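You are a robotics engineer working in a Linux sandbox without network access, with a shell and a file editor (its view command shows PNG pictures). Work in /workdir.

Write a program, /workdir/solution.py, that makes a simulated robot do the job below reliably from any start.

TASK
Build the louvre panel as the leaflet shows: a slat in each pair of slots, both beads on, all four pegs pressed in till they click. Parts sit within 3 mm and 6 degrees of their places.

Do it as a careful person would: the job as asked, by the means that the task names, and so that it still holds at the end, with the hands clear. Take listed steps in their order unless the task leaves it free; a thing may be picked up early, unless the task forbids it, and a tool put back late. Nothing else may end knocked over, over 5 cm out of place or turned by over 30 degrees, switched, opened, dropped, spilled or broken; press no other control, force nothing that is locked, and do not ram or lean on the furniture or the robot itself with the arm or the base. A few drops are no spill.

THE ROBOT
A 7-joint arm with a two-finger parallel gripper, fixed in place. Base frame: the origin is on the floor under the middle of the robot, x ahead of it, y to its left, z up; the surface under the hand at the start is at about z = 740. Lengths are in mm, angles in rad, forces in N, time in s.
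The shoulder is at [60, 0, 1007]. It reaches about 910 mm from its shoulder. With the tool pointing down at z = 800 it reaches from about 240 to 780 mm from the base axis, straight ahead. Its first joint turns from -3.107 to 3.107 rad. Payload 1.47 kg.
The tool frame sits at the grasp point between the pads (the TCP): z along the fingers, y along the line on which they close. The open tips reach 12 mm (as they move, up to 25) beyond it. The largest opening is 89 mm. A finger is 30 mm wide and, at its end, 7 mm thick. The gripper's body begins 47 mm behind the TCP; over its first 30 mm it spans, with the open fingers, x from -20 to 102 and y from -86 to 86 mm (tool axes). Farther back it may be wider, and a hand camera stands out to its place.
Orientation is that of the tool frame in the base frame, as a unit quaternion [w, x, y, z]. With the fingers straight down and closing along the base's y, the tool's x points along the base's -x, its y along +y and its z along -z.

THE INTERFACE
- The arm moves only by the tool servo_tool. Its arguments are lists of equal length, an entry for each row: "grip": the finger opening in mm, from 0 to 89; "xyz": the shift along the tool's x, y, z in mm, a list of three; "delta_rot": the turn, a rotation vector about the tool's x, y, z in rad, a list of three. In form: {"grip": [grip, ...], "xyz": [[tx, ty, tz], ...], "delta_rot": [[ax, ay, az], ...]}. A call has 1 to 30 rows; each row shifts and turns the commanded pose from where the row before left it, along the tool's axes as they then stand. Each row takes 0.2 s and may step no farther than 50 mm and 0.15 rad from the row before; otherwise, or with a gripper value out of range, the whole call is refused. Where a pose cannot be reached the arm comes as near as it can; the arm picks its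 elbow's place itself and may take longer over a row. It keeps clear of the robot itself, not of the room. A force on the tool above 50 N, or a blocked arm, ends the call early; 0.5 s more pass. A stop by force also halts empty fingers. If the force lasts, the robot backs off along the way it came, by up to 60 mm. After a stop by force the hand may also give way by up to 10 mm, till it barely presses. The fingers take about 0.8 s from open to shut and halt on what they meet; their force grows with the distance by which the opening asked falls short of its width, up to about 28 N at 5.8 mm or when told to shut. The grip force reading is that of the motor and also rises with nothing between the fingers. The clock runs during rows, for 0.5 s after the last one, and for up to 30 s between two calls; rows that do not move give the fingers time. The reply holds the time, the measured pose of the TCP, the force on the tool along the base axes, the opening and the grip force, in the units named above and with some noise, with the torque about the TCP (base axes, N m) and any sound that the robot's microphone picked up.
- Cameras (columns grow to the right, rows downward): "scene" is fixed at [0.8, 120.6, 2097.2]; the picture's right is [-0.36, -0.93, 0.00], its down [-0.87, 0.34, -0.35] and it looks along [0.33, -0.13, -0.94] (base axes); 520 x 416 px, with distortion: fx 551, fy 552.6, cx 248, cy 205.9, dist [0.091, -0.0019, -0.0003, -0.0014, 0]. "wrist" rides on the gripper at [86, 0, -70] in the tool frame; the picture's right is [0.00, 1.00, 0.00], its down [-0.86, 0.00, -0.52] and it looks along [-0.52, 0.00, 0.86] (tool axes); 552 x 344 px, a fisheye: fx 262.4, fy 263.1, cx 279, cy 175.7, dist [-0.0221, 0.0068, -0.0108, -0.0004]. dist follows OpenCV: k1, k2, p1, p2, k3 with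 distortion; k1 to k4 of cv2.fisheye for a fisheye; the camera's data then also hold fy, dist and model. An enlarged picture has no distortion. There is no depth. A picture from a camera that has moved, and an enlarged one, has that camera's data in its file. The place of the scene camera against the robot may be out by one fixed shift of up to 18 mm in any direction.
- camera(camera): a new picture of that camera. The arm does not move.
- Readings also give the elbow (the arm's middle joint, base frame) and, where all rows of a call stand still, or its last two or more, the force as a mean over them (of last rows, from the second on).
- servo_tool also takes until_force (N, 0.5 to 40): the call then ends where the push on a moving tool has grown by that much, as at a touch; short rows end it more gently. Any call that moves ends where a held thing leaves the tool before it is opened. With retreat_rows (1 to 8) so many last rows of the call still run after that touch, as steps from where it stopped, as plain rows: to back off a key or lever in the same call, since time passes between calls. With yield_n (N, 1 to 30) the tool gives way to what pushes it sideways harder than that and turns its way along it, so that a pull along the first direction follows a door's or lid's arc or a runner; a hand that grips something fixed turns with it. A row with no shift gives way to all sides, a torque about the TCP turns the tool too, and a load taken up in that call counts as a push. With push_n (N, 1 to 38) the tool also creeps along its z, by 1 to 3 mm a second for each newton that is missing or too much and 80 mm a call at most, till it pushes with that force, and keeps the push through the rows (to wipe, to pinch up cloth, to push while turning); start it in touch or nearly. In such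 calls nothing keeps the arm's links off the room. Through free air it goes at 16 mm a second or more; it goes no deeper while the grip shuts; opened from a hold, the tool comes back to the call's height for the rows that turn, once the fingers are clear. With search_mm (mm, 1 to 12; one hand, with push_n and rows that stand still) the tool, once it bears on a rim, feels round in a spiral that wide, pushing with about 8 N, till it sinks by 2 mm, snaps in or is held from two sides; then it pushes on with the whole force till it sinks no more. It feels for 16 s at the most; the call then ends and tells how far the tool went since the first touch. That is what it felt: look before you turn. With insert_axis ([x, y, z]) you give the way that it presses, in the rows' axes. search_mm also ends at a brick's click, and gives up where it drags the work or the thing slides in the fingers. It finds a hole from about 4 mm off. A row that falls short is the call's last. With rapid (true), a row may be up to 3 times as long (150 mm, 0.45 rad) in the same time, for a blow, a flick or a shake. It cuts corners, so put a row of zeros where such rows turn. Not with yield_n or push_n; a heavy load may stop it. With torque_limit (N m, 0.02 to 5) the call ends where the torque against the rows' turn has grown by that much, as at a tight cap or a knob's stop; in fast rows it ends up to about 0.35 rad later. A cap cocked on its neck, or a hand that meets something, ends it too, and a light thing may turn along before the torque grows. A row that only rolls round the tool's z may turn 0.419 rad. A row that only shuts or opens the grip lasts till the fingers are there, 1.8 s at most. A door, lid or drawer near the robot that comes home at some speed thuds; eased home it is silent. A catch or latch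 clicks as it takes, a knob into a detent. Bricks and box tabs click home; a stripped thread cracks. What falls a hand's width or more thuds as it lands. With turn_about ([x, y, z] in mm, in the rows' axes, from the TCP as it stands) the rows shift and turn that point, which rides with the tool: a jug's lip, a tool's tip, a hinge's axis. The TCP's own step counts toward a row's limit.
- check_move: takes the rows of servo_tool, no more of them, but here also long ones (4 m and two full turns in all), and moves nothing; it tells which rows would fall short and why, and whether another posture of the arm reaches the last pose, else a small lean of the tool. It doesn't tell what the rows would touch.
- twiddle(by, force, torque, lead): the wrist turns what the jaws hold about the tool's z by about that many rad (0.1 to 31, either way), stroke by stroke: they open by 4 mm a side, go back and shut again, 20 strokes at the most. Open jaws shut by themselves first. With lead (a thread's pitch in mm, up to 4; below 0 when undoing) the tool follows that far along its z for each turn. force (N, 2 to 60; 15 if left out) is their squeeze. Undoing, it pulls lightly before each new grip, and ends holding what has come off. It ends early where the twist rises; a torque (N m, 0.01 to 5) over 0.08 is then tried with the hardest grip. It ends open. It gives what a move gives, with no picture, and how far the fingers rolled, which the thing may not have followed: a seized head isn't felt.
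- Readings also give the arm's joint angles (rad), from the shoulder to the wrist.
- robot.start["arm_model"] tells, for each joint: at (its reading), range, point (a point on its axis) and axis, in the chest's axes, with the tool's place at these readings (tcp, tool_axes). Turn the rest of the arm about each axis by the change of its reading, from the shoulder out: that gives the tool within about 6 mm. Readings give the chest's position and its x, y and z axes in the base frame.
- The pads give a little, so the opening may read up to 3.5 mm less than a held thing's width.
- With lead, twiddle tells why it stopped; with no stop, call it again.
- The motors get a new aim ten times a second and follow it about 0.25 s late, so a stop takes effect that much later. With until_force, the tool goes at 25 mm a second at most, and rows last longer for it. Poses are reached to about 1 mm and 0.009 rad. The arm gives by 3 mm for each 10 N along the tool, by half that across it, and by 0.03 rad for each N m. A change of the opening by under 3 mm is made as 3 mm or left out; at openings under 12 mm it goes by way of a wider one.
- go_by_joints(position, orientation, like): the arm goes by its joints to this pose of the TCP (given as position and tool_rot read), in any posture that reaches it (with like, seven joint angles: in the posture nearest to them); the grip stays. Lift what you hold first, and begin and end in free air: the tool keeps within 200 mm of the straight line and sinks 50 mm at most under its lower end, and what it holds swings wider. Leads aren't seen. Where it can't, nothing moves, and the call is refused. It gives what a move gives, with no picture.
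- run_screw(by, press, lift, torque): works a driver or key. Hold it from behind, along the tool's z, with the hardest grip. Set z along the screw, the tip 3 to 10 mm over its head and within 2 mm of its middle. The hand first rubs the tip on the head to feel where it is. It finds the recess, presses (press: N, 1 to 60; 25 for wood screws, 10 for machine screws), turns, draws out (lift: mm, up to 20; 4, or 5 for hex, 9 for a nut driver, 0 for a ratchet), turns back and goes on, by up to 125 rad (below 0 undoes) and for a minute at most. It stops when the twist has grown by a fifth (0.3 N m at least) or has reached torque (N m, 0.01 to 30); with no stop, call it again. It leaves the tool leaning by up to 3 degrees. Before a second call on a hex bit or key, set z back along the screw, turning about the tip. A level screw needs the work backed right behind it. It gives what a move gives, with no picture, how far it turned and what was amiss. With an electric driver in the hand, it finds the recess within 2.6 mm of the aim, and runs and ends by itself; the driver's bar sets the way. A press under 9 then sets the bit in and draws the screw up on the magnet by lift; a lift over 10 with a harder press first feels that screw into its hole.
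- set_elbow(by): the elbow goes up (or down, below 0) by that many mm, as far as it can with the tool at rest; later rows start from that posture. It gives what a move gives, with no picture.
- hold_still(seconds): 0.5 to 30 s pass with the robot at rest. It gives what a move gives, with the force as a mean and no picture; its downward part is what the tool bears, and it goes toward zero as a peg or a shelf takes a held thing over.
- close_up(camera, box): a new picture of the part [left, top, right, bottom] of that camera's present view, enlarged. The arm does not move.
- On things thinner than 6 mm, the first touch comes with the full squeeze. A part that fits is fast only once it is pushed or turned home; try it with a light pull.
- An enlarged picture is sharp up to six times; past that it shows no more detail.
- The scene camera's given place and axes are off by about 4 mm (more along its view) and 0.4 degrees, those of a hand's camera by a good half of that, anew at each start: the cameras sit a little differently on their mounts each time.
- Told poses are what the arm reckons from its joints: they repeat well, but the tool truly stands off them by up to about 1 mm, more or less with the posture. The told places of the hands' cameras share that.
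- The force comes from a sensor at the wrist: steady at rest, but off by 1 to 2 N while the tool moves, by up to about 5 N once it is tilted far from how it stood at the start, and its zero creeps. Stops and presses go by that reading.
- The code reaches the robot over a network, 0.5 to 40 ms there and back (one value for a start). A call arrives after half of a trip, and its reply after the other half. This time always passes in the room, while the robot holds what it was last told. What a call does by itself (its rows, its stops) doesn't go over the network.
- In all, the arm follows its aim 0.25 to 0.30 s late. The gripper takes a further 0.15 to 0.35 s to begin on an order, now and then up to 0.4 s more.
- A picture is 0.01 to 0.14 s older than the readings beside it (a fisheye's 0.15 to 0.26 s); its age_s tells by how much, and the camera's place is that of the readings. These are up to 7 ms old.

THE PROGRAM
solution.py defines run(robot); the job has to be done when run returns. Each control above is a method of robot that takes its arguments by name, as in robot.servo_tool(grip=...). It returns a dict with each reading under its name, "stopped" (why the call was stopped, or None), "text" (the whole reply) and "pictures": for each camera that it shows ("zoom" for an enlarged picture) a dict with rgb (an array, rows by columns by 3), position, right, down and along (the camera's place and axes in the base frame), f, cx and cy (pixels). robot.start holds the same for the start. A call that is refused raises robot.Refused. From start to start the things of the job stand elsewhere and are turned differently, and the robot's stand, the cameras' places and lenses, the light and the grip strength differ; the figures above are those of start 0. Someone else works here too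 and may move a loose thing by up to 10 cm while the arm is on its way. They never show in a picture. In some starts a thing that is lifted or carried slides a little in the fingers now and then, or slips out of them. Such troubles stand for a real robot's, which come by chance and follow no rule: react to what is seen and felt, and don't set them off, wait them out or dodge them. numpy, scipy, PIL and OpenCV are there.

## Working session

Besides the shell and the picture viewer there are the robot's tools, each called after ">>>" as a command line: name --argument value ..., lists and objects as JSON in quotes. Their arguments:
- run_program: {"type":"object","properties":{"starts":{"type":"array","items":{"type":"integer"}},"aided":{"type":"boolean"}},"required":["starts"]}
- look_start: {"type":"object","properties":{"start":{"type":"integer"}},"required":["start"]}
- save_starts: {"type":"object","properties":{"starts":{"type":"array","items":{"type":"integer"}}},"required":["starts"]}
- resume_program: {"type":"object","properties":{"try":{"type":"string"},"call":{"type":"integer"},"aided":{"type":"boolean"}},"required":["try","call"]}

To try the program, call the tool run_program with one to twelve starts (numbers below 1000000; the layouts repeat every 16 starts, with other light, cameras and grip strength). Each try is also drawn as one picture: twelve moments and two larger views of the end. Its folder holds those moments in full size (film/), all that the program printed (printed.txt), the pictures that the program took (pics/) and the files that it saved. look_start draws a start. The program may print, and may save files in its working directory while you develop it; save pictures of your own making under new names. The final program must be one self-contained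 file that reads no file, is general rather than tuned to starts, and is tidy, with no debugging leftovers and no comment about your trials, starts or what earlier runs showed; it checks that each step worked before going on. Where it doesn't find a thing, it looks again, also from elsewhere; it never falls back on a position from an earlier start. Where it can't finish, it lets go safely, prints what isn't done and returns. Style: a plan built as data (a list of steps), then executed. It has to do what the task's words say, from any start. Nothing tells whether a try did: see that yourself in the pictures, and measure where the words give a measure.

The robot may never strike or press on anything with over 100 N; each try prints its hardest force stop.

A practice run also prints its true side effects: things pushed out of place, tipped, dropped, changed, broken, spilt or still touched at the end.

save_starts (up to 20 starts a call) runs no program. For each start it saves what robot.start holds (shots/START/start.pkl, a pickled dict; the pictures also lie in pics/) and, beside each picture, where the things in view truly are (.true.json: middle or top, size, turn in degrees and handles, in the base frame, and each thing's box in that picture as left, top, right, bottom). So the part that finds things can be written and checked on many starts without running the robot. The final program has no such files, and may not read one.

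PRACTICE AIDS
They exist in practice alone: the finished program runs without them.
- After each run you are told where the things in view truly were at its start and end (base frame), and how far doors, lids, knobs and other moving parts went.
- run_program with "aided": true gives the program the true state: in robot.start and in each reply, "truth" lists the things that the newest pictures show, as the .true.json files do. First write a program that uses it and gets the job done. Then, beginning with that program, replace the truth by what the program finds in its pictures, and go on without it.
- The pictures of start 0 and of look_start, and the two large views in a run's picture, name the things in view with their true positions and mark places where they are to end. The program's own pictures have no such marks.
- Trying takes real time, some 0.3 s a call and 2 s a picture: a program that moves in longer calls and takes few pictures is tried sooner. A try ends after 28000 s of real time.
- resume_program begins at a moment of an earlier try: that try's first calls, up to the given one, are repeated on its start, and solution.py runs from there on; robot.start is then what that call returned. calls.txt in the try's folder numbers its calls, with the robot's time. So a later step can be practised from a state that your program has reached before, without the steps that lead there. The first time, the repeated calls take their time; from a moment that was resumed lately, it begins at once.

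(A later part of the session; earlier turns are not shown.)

View /workdir/tmp/m_scene0.png

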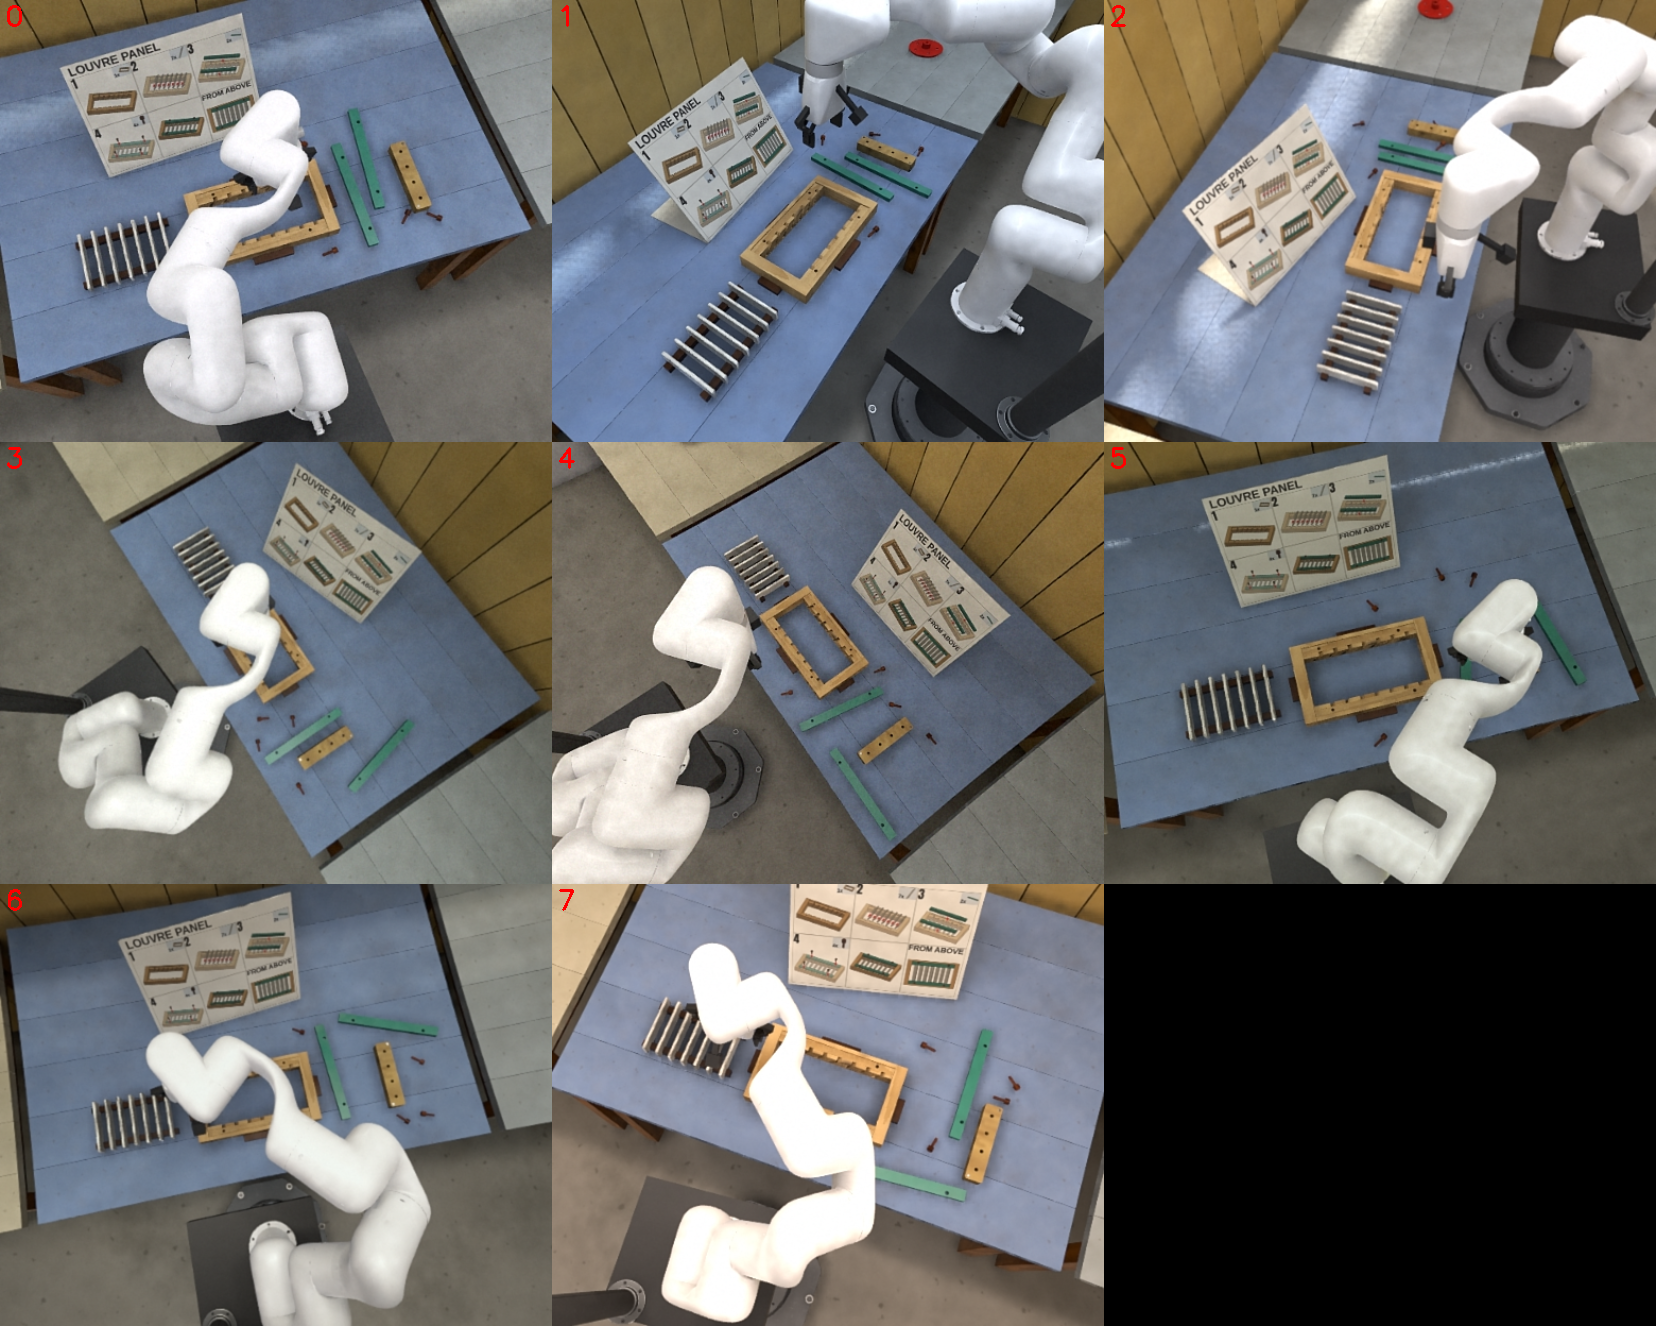

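View /workdir/tmp/m_scene1.png

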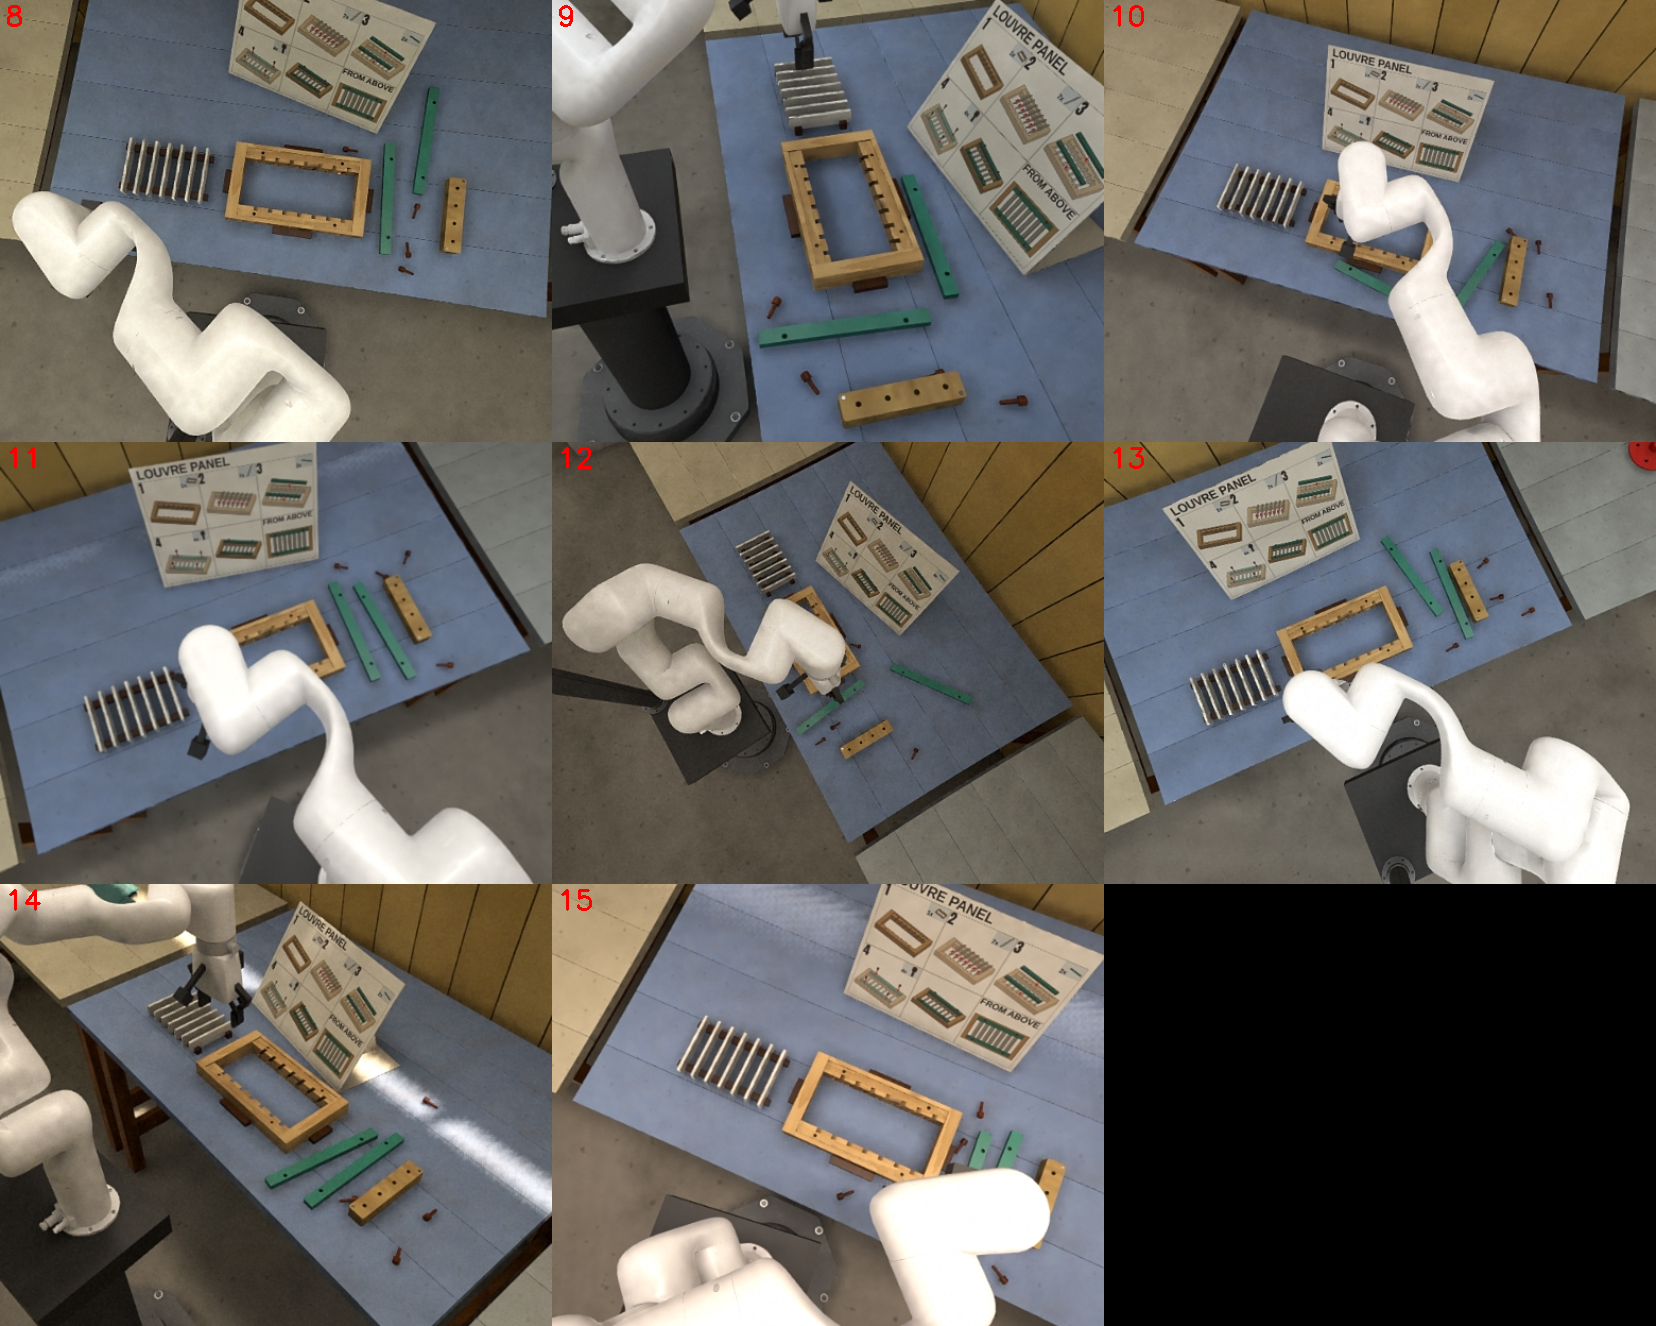

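```bash
cd /workdir && cat > solution.py <<'E'
import numpy as np, cv2
from scipy.spatial.transform import Rotation as Rot
def quat2R(q): return Rot.from_quat([q[1],q[2],q[3],q[0]]).as_matrix()
def run(robot):
    print(robot.start['text'])
    print([x for x in dir(robot) if not x.startswith('__')])
    r=robot.close_up(camera='scene',box=[210,0,420,130]); print(r['text']); print({k:(v if k!='rgb' else v.shape) for k,v in r['pictures']['zoom'].items()})
    r=robot.close_up(camera='scene',box=[210,40,310,110])
    r=robot.close_up(camera='scene',box=[290,50,390,130])
    r=robot.close_up(camera='scene',box=[200,120,370,240])
    r=robot.close_up(camera='scene',box=[100,120,210,200])
    r=robot.close_up(camera='scene',box=[340,140,460,270])
    r=robot.servo_tool(grip=[89],xyz=[[0,0,-5]],delta_rot=[[0,0,0]]); print(r['text']); print(r.keys(), r['pictures'].keys())
    r=robot.check_move(grip=[89],xyz=[[-500,0,0]],delta_rot=[[0,0,0]]); print(r['text']); print(r.keys())
E
```

```text
(no output)
```

>>> run_program --starts '[8]' --aided true

```text
start 8: the program ran to its end; ended at 1 s after 8 calls; force stops 0; side effects: none; picture: runs/003_start8/film.png
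truly, at the start (base frame, mm): louvre slat middle [505.0, 408.0, 763.0], turned -91.0 degrees; louvre slat middle [504.0, 376.0, 763.0], turned -91.0 degrees; louvre slat middle [503.0, 344.0, 763.0], turned -91.0 degrees; louvre slat middle [502.0, 312.0, 763.0], turned -91.0 degrees; louvre slat middle [502.0, 280.0, 763.0], turned -91.0 degrees; louvre slat middle [501.0, 248.0, 763.0], turned -91.0 degrees; louvre slat middle [500.0, 216.0, 763.0], turned -91.0 degrees; louvre bead middle [503.0, -248.0, 747.0], turned -178.0 degrees; louvre bead middle [663.0, -332.0, 747.0], turned 176.0 degrees; bead peg middle [326.0, -308.0, 746.0], turned -167.0 degrees; bead peg middle [379.0, -308.0, 746.0], turned 67.0 degrees; bead peg middle [478.0, -321.0, 746.0], turned -133.0 degrees; bead peg middle [617.0, -145.0, 746.0], turned -29.0 degrees
truly, at the end (base frame, mm): louvre slat middle [505.0, 408.0, 763.0], turned -91.0 degrees; louvre slat middle [504.0, 376.0, 763.0], turned -91.0 degrees; louvre slat middle [503.0, 344.0, 763.0], turned -91.0 degrees; louvre slat middle [502.0, 312.0, 763.0], turned -91.0 degrees; louvre slat middle [502.0, 280.0, 763.0], turned -91.0 degrees; louvre slat middle [501.0, 248.0, 763.0], turned -91.0 degrees; louvre slat middle [500.0, 216.0, 763.0], turned -91.0 degrees; louvre bead middle [503.0, -248.0, 747.0], turned -178.0 degrees; louvre bead middle [663.0, -332.0, 747.0], turned 176.0 degrees; bead peg middle [326.0, -308.0, 746.0], turned -167.0 degrees; bead peg middle [379.0, -308.0, 746.0], turned 67.0 degrees; bead peg middle [478.0, -321.0, 746.0], turned -133.0 degrees; bead peg middle [617.0, -145.0, 746.0], turned -29.0 degrees
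time_s: 0.0
position: [298.0, 341.9, 991.5]
tool_rot: [0.0, 0.0, 1.0, 0.0]
wrist_force: [0.0, 0.0, 0.0]
moment: [0.0, 0.0, 0.0]
width: 88.8
gripper_force: 0.0
joint angles: [0.963, -0.192, 0.0, 2.175, 0.0, 1.159, -2.178]
elbow: [58.1, -3.9, 1304.9]
chest position: [-0.0, -0.0, 1007.1]
chest axes: [[1.0, -0.0004, 0.0], [0.0004, 1.0, 0.0], [0.0, 0.0, 1.0]]
['Refused', '_answer', '_n', 'start']
2.51 times; it has an f, cx and cy of its own
{'position': array([ 240.2,   21.4, 1877.7]), 'right': array([ 0.1222, -0.9925,  0.    ]), 'down': array([-0.9796, -0.1206, -0.1608]), 'along': array([ 0.1596,  0.0196, -0.987 ]), 'f': 1081.2, 'cx': 94.8, 'cy': 534.7, 'age_s': 0.092, 'rgb': (417, 520, 3)}
time_s: 0.8
position: [297.8, 341.9, 996.9]
tool_rot: [0.0, 0.0, 1.0, 0.0]
wrist_force: [0.1, 0.1, -0.1]
moment: [-0.03, 0.01, 0.0]
width: 88.8
gripper_force: 0.1
joint angles: [0.963, -0.195, 0.0, 2.164, 0.0, 1.175, -2.178]
elbow: [56.8, -4.0, 1305.0]
joints allow a turn about the tool's z of: [5.236, -0.873]
chest position: [-0.0, -0.0, 1007.1]
chest axes: [[1.0, 0.0, 0.0], [0.0, 1.0, 0.0], [0.0, 0.0, 1.0]]
dict_keys(['stopped', 'text', 'time_s', 'position', 'tool_rot', 'wrist_force', 'moment', 'width', 'gripper_force', 'joint angles', 'elbow', "joints allow a turn about the tool's z of", 'chest position', 'chest axes', 'truth', 'pictures']) dict_keys([])
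would fall short: row 1 (row 1: the arm is stretched; short by 150.0 mm and 0.0 rad; no clear posture reaches the last pose from here)
dict_keys(['stopped', 'text', 'would fall short', 'truth', 'pictures'])
```

```bash
cd /workdir && ls -R runs/003_start8; cat runs/003_start8/calls.txt; python3 -c "
import cv2,glob,numpy as np
fs=sorted(glob.glob('runs/003_start8/pics/*zoom*.png'))
ims=[cv2.imread(f) for f in fs]
print([i.shape for i in ims])
ims=[cv2.resize(i,(780,624),interpolation=cv2.INTER_CUBIC) for i in ims]
cv2.imwrite('tmp/a.png',np.vstack([np.hstack(ims[0:2]),np.hstack(ims[2:4]),np.hstack(ims[4:6])]))
"
```

```text
runs/003_start8:
calls.txt
film
film.png
pics
printed.txt
solution.py

runs/003_start8/film:
00_0s.png
01_0s.png
02_0s.png
03_0s.png
04_0s.png
05_0s.png
06_1s.png
07_1s.png
08_1s.png
09_1s.png
10_1s.png
11_1s.png

runs/003_start8/pics:
000_scene.json
000_scene.png
000_wrist.json
000_wrist.png
001_zoom.json
001_zoom.png
002_zoom.json
002_zoom.png
003_zoom.json
003_zoom.png
004_zoom.json
004_zoom.png
005_zoom.json
005_zoom.png
006_zoom.json
006_zoom.png
1 0.0 s close_up
2 0.0 s close_up
3 0.0 s close_up
4 0.1 s close_up
5 0.1 s close_up
6 0.1 s close_up
7 0.8 s servo_tool
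8 0.8 s check_move
[(417, 520, 3), (417, 520, 3), (417, 520, 3), (417, 520, 3), (417, 520, 3), (417, 520, 3)]
```

View /workdir/tmp/a.png

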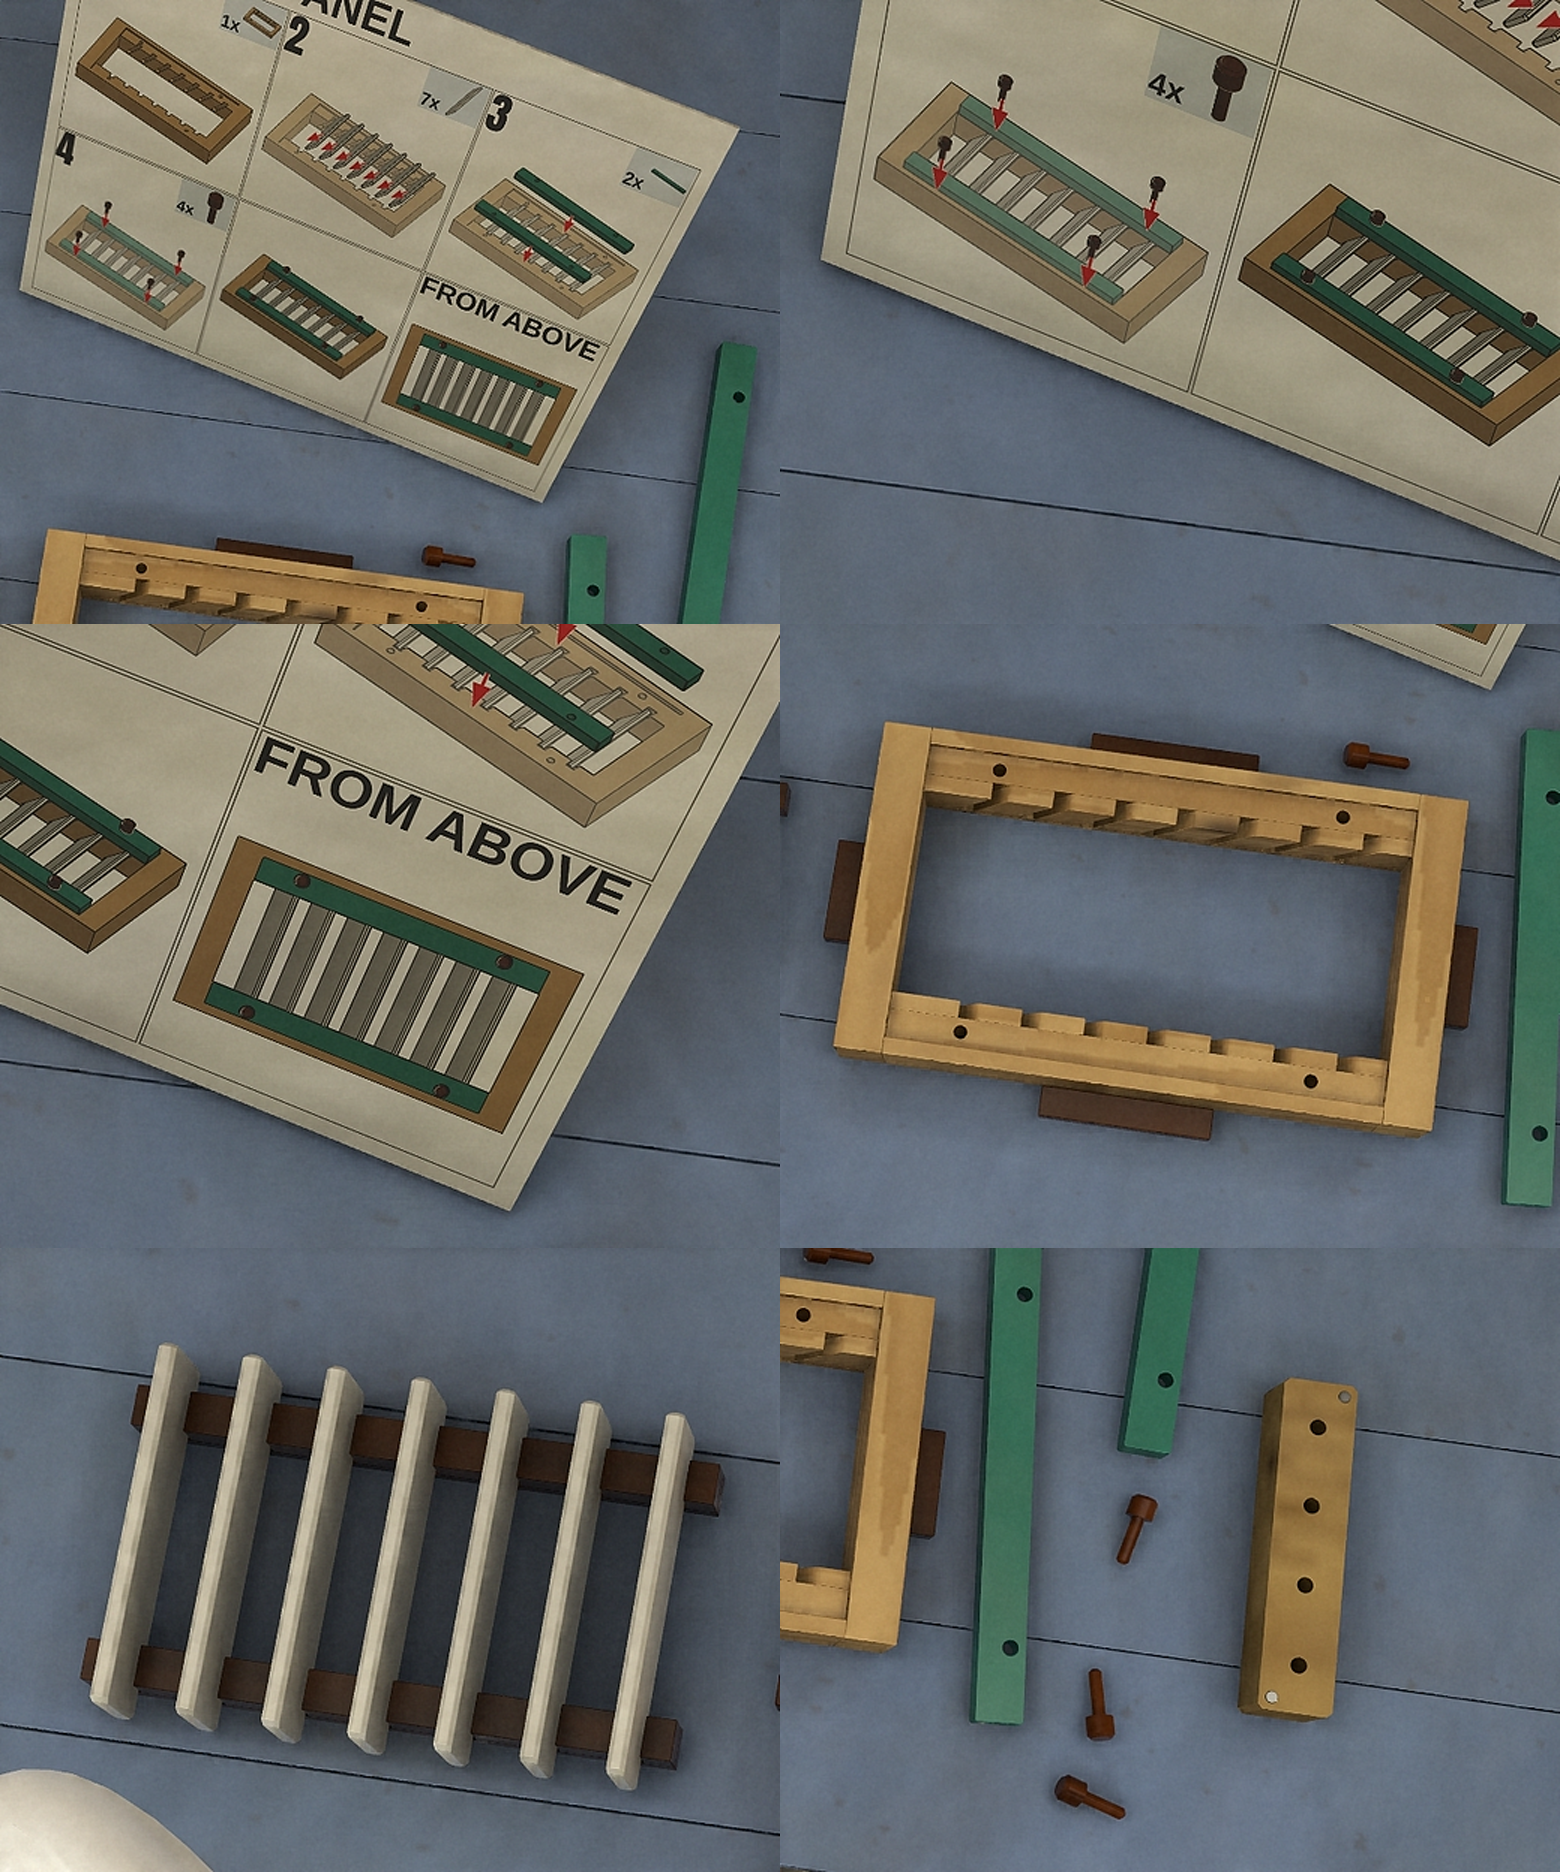

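```bash
cd /workdir && mkdir -p dev && cat > dev/base.py <<'E'
import numpy as np, cv2, pickle
from scipy.spatial.transform import Rotation as Rot
np.set_printoptions(precision=2, suppress=True, linewidth=160)
def quat2R(q): return Rot.from_quat([q[1],q[2],q[3],q[0]]).as_matrix()
def R2quat(R):
    q=Rot.from_matrix(R).as_quat(); return [float(q[3]),float(q[0]),float(q[1]),float(q[2])]
def rot(axis,a):
    axis=np.asarray(axis,float); return Rot.from_rotvec(axis/np.linalg.norm(axis)*a).as_matrix()
DOWN=np.diag([-1.,1,-1])
def down(yaw): return rot([0,0,1],yaw)@DOWN
class Arm:
    def __init__(s,robot):
        s.robot=robot; s.r=robot.start; s.take(robot.start); s.grip=89.
    def take(s,r):
        s.r=r; s.p=np.array(r['position'],float); s.R=quat2R(r['tool_rot']); return r
    def rows(s,p,R,step=40,turn=0.14,grip=None):
        rv=Rot.from_matrix(s.R.T@R).as_rotvec(); d=np.asarray(p,float)-s.p
        n=max(1,int(np.ceil(max(np.linalg.norm(d)/step,np.linalg.norm(rv)/turn))))
        out=[]; Rc=s.R
        for i in range(n):
            out.append(((Rc.T@d/n).tolist(),(rv/n).tolist())); Rc=Rc@Rot.from_rotvec(rv/n).as_matrix()
        return out
    def go(s,p,R=None,grip=None,step=40,turn=0.14,**kw):
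        if R is None: R=s.R
        if grip is not None: s.grip=grip
        rows=s.rows(p,R,step,turn)
        for i in range(0,len(rows),30):
            c=rows[i:i+30]
            r=s.take(s.robot.servo_tool(grip=[s.grip]*len(c),xyz=[a for a,b in c],delta_rot=[b for a,b in c],**kw))
            if r['stopped']: print('STOP',r['stopped']); break
        return r
    def setgrip(s,g,n=1):
        s.grip=g
        return s.take(s.robot.servo_tool(grip=[g]*n,xyz=[[0,0,0]]*n,delta_rot=[[0,0,0]]*n))
E
cat > dev/ex1.py <<'E'
def run(robot):
    a=Arm(robot); log=[]
    def shot(name,box=None):
        r=robot.camera(camera='wrist') if box is None else robot.close_up(camera='wrist',box=box)
        pic=list(r['pictures'].values())[0]
        log.append((name,pic,r.get('truth'),a.p.copy(),a.R.copy()))
        print(name,r['text'][:100],a.p,[(k,v) for k,v in pic.items() if k not in('rgb',)])
    def lookat(name,target,yaw,tilt,dist,box):
        # camera axis tilt from vertical
        R=down(yaw)@rot([0,1,0],np.radians(31.1-tilt))
        al=R@np.array([-0.517,0,0.856]); c=np.array(target)-al*dist
        p=c-R@np.array([86,0,-70])
        r=a.go(p,R); print(name,'err',a.p-p,r['joint angles'])
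        shot(name+'_full'); shot(name,box)
    F=np.array([497,-23,770.])
    a.go([420,0,1000],down(0))
    lookat('top',F,0,0,300,[120,76,440,276])
    lookat('obl1',F+[65,60,-5],0,45,220,[200,125,360,225])
    lookat('obl2',F+[65,-60,-5],0,45,220,[200,125,360,225])
    lookat('obl3',F+[-65,60,0],0,10,200,[200,125,360,225])
    lookat('obl4',F+[-65,-80,0],0,10,200,[200,125,360,225])
    a.go([450,0,1000],down(0))
    lookat('rack',[502,312,770],0,31,260,[150,95,410,257])
    lookat('rack2',[440,280,770],0,55,240,[200,125,360,225])
    a.go([450,0,1000],down(0))
    lookat('parts',[430,-320,750],0,20,260,[150,95,410,257])
    lookat('peg',[379,-308,750],0,31,170,[230,145,330,207])
    pickle.dump(log,open('ex1.pkl','wb'))
E
cat dev/base.py dev/ex1.py > solution.py
```

```text
(no output)
```

>>> run_program --starts '[8]' --aided true

```text
start 8: the program ran to its end; ended at 19 s after 30 calls; force stops 0; side effects: none; picture: runs/004_start8/film.png
truly, at the start (base frame, mm): louvre slat middle [505.0, 408.0, 763.0], turned -91.0 degrees; louvre slat middle [504.0, 376.0, 763.0], turned -91.0 degrees; louvre slat middle [503.0, 344.0, 763.0], turned -91.0 degrees; louvre slat middle [502.0, 312.0, 763.0], turned -91.0 degrees; louvre slat middle [502.0, 280.0, 763.0], turned -91.0 degrees; louvre slat middle [501.0, 248.0, 763.0], turned -91.0 degrees; louvre slat middle [500.0, 216.0, 763.0], turned -91.0 degrees; louvre bead middle [503.0, -248.0, 747.0], turned -178.0 degrees; louvre bead middle [663.0, -332.0, 747.0], turned 176.0 degrees; bead peg middle [326.0, -308.0, 746.0], turned -167.0 degrees; bead peg middle [379.0, -308.0, 746.0], turned 67.0 degrees; bead peg middle [478.0, -321.0, 746.0], turned -133.0 degrees; bead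 peg middle [617.0, -145.0, 746.0], turned -29.0 degrees
truly, at the end (base frame, mm): louvre slat middle [505.0, 408.0, 763.0], turned -91.0 degrees; louvre slat middle [504.0, 376.0, 763.0], turned -91.0 degrees; louvre slat middle [503.0, 344.0, 763.0], turned -91.0 degrees; louvre slat middle [502.0, 312.0, 763.0], turned -91.0 degrees; louvre slat middle [502.0, 280.0, 763.0], turned -91.0 degrees; louvre slat middle [501.0, 248.0, 763.0], turned -91.0 degrees; louvre slat middle [500.0, 216.0, 763.0], turned -91.0 degrees; louvre bead middle [503.0, -248.0, 747.0], turned -178.0 degrees; louvre bead middle [663.0, -332.0, 747.0], turned 176.0 degrees; bead peg middle [326.0, -308.0, 746.0], turned -167.0 degrees; bead peg middle [379.0, -308.0, 746.0], turned 67.0 degrees; bead peg middle [478.0, -321.0, 746.0], turned -133.0 degrees; bead peg middle [617.0, -145.0, 746.0], turned -29.0 degrees; louvre frame middle [495.0, -23.0, 759.0], turned -91.0 degrees; leaflet middle [820.0, -35.0, 873.0], turned -107.0 degrees
212)]
rack 1.86 times; it has an f, cx and cy of its own [454.4 312.5 923.4] [('position', array([368.8, 313.1, 995.4])), ('right', array([ 0.01,  1.  , -0.  ])), ('down', array([ 0.86, -0.  ,  0.51])), ('along', array([ 0.51, -0.  , -0.86])), ('f', 487.6), ('cx', 273.3), ('cy', 275.1), ('age_s', 0.222)]
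rack2 err [-0.81 -1.3   0.1 ] [2.923, 0.518, -1.974, 2.674, 0.326, 0.449, -2.464]
rack2_full taken [349.5 278.7 878.5] [('position', array([242.3, 278.3, 909.2])), ('right', array([-0.,  1.,  0.])), ('down', array([0.57, 0.  , 0.82])), ('along', array([ 0.82,  0.  , -0.57])), ('f', 262.4), ('cx', 279.0), ('cy', 175.7), ('fy', 263.1), ('dist', array([-0.02,  0.01, -0.01, -0.  ])), ('model', 'fisheye'), ('age_s', 0.205)]
rack2 3.29 times; it has an f, cx and cy of its own [349.5 278.7 878.5] [('position', array([242.3, 278.3, 909.2])), ('right', array([-0.,  1.,  0.])), ('down', array([0.57, 0.  , 0.82])), ('along', array([ 0.82,  0.  , -0.57])), ('f', 862.8), ('cx', 272.1), ('cy', 278.3), ('age_s', 0.215)]
parts err [ 23.84 353.4   70.97] [3.037, 0.368, -2.953, 2.377, 0.044, 1.073, -3.068]
parts_full taken [435.7  33.4 980. ] [('position', array([ 345.8,   37. , 1046.6])), ('right', array([ 0.02,  1.  , -0.03])), ('down', array([ 0.83, -0.  ,  0.56])), ('along', array([ 0.56, -0.03, -0.82])), ('f', 262.4), ('cx', 279.0), ('cy', 175.7), ('fy', 263.1), ('dist', array([-0.02,  0.01, -0.01, -0.  ])), ('model', 'fisheye'), ('age_s', 0.218)]
parts 1.86 times; it has an f, cx and cy of its own [435.7  33.4 980. ] [('position', array([ 345.8,   37. , 1046.6])), ('right', array([ 0.02,  1.  , -0.03])), ('down', array([ 0.83, -0.  ,  0.56])), ('along', array([ 0.56, -0.03, -0.82])), ('f', 487.6), ('cx', 273.3), ('cy', 275.1), ('age_s', 0.228)]
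peg err [ 56.96 334.9  150.58] [3.025, 0.365, -2.957, 2.382, 0.042, 1.072, -3.074]
peg_full taken [434.2  26.9 976.1] [('position', array([ 345. ,   31.4, 1043.5])), ('right', array([ 0.03,  1.  , -0.03])), ('down', array([ 0.83, -0.01,  0.56])), ('along', array([ 0.56, -0.04, -0.83])), ('f', 262.4), ('cx', 279.0), ('cy', 175.7), ('fy', 263.1), ('dist', array([-0.02,  0.01, -0.01, -0.  ])), ('model', 'fisheye'), ('age_s', 0.232)]
peg 5.42 times; it has an f, cx and cy of its own [434.2  26.9 976.1] [('position', array([ 345. ,   31.4, 1043.5])), ('right', array([ 0.03,  1.  , -0.03])), ('down', array([ 0.83, -0.01,  0.56])), ('along', array([ 0.56, -0.04, -0.83])), ('f', 1422.1), ('cx', 270.3), ('cy', 274.4), ('age_s', 0.209)]
```

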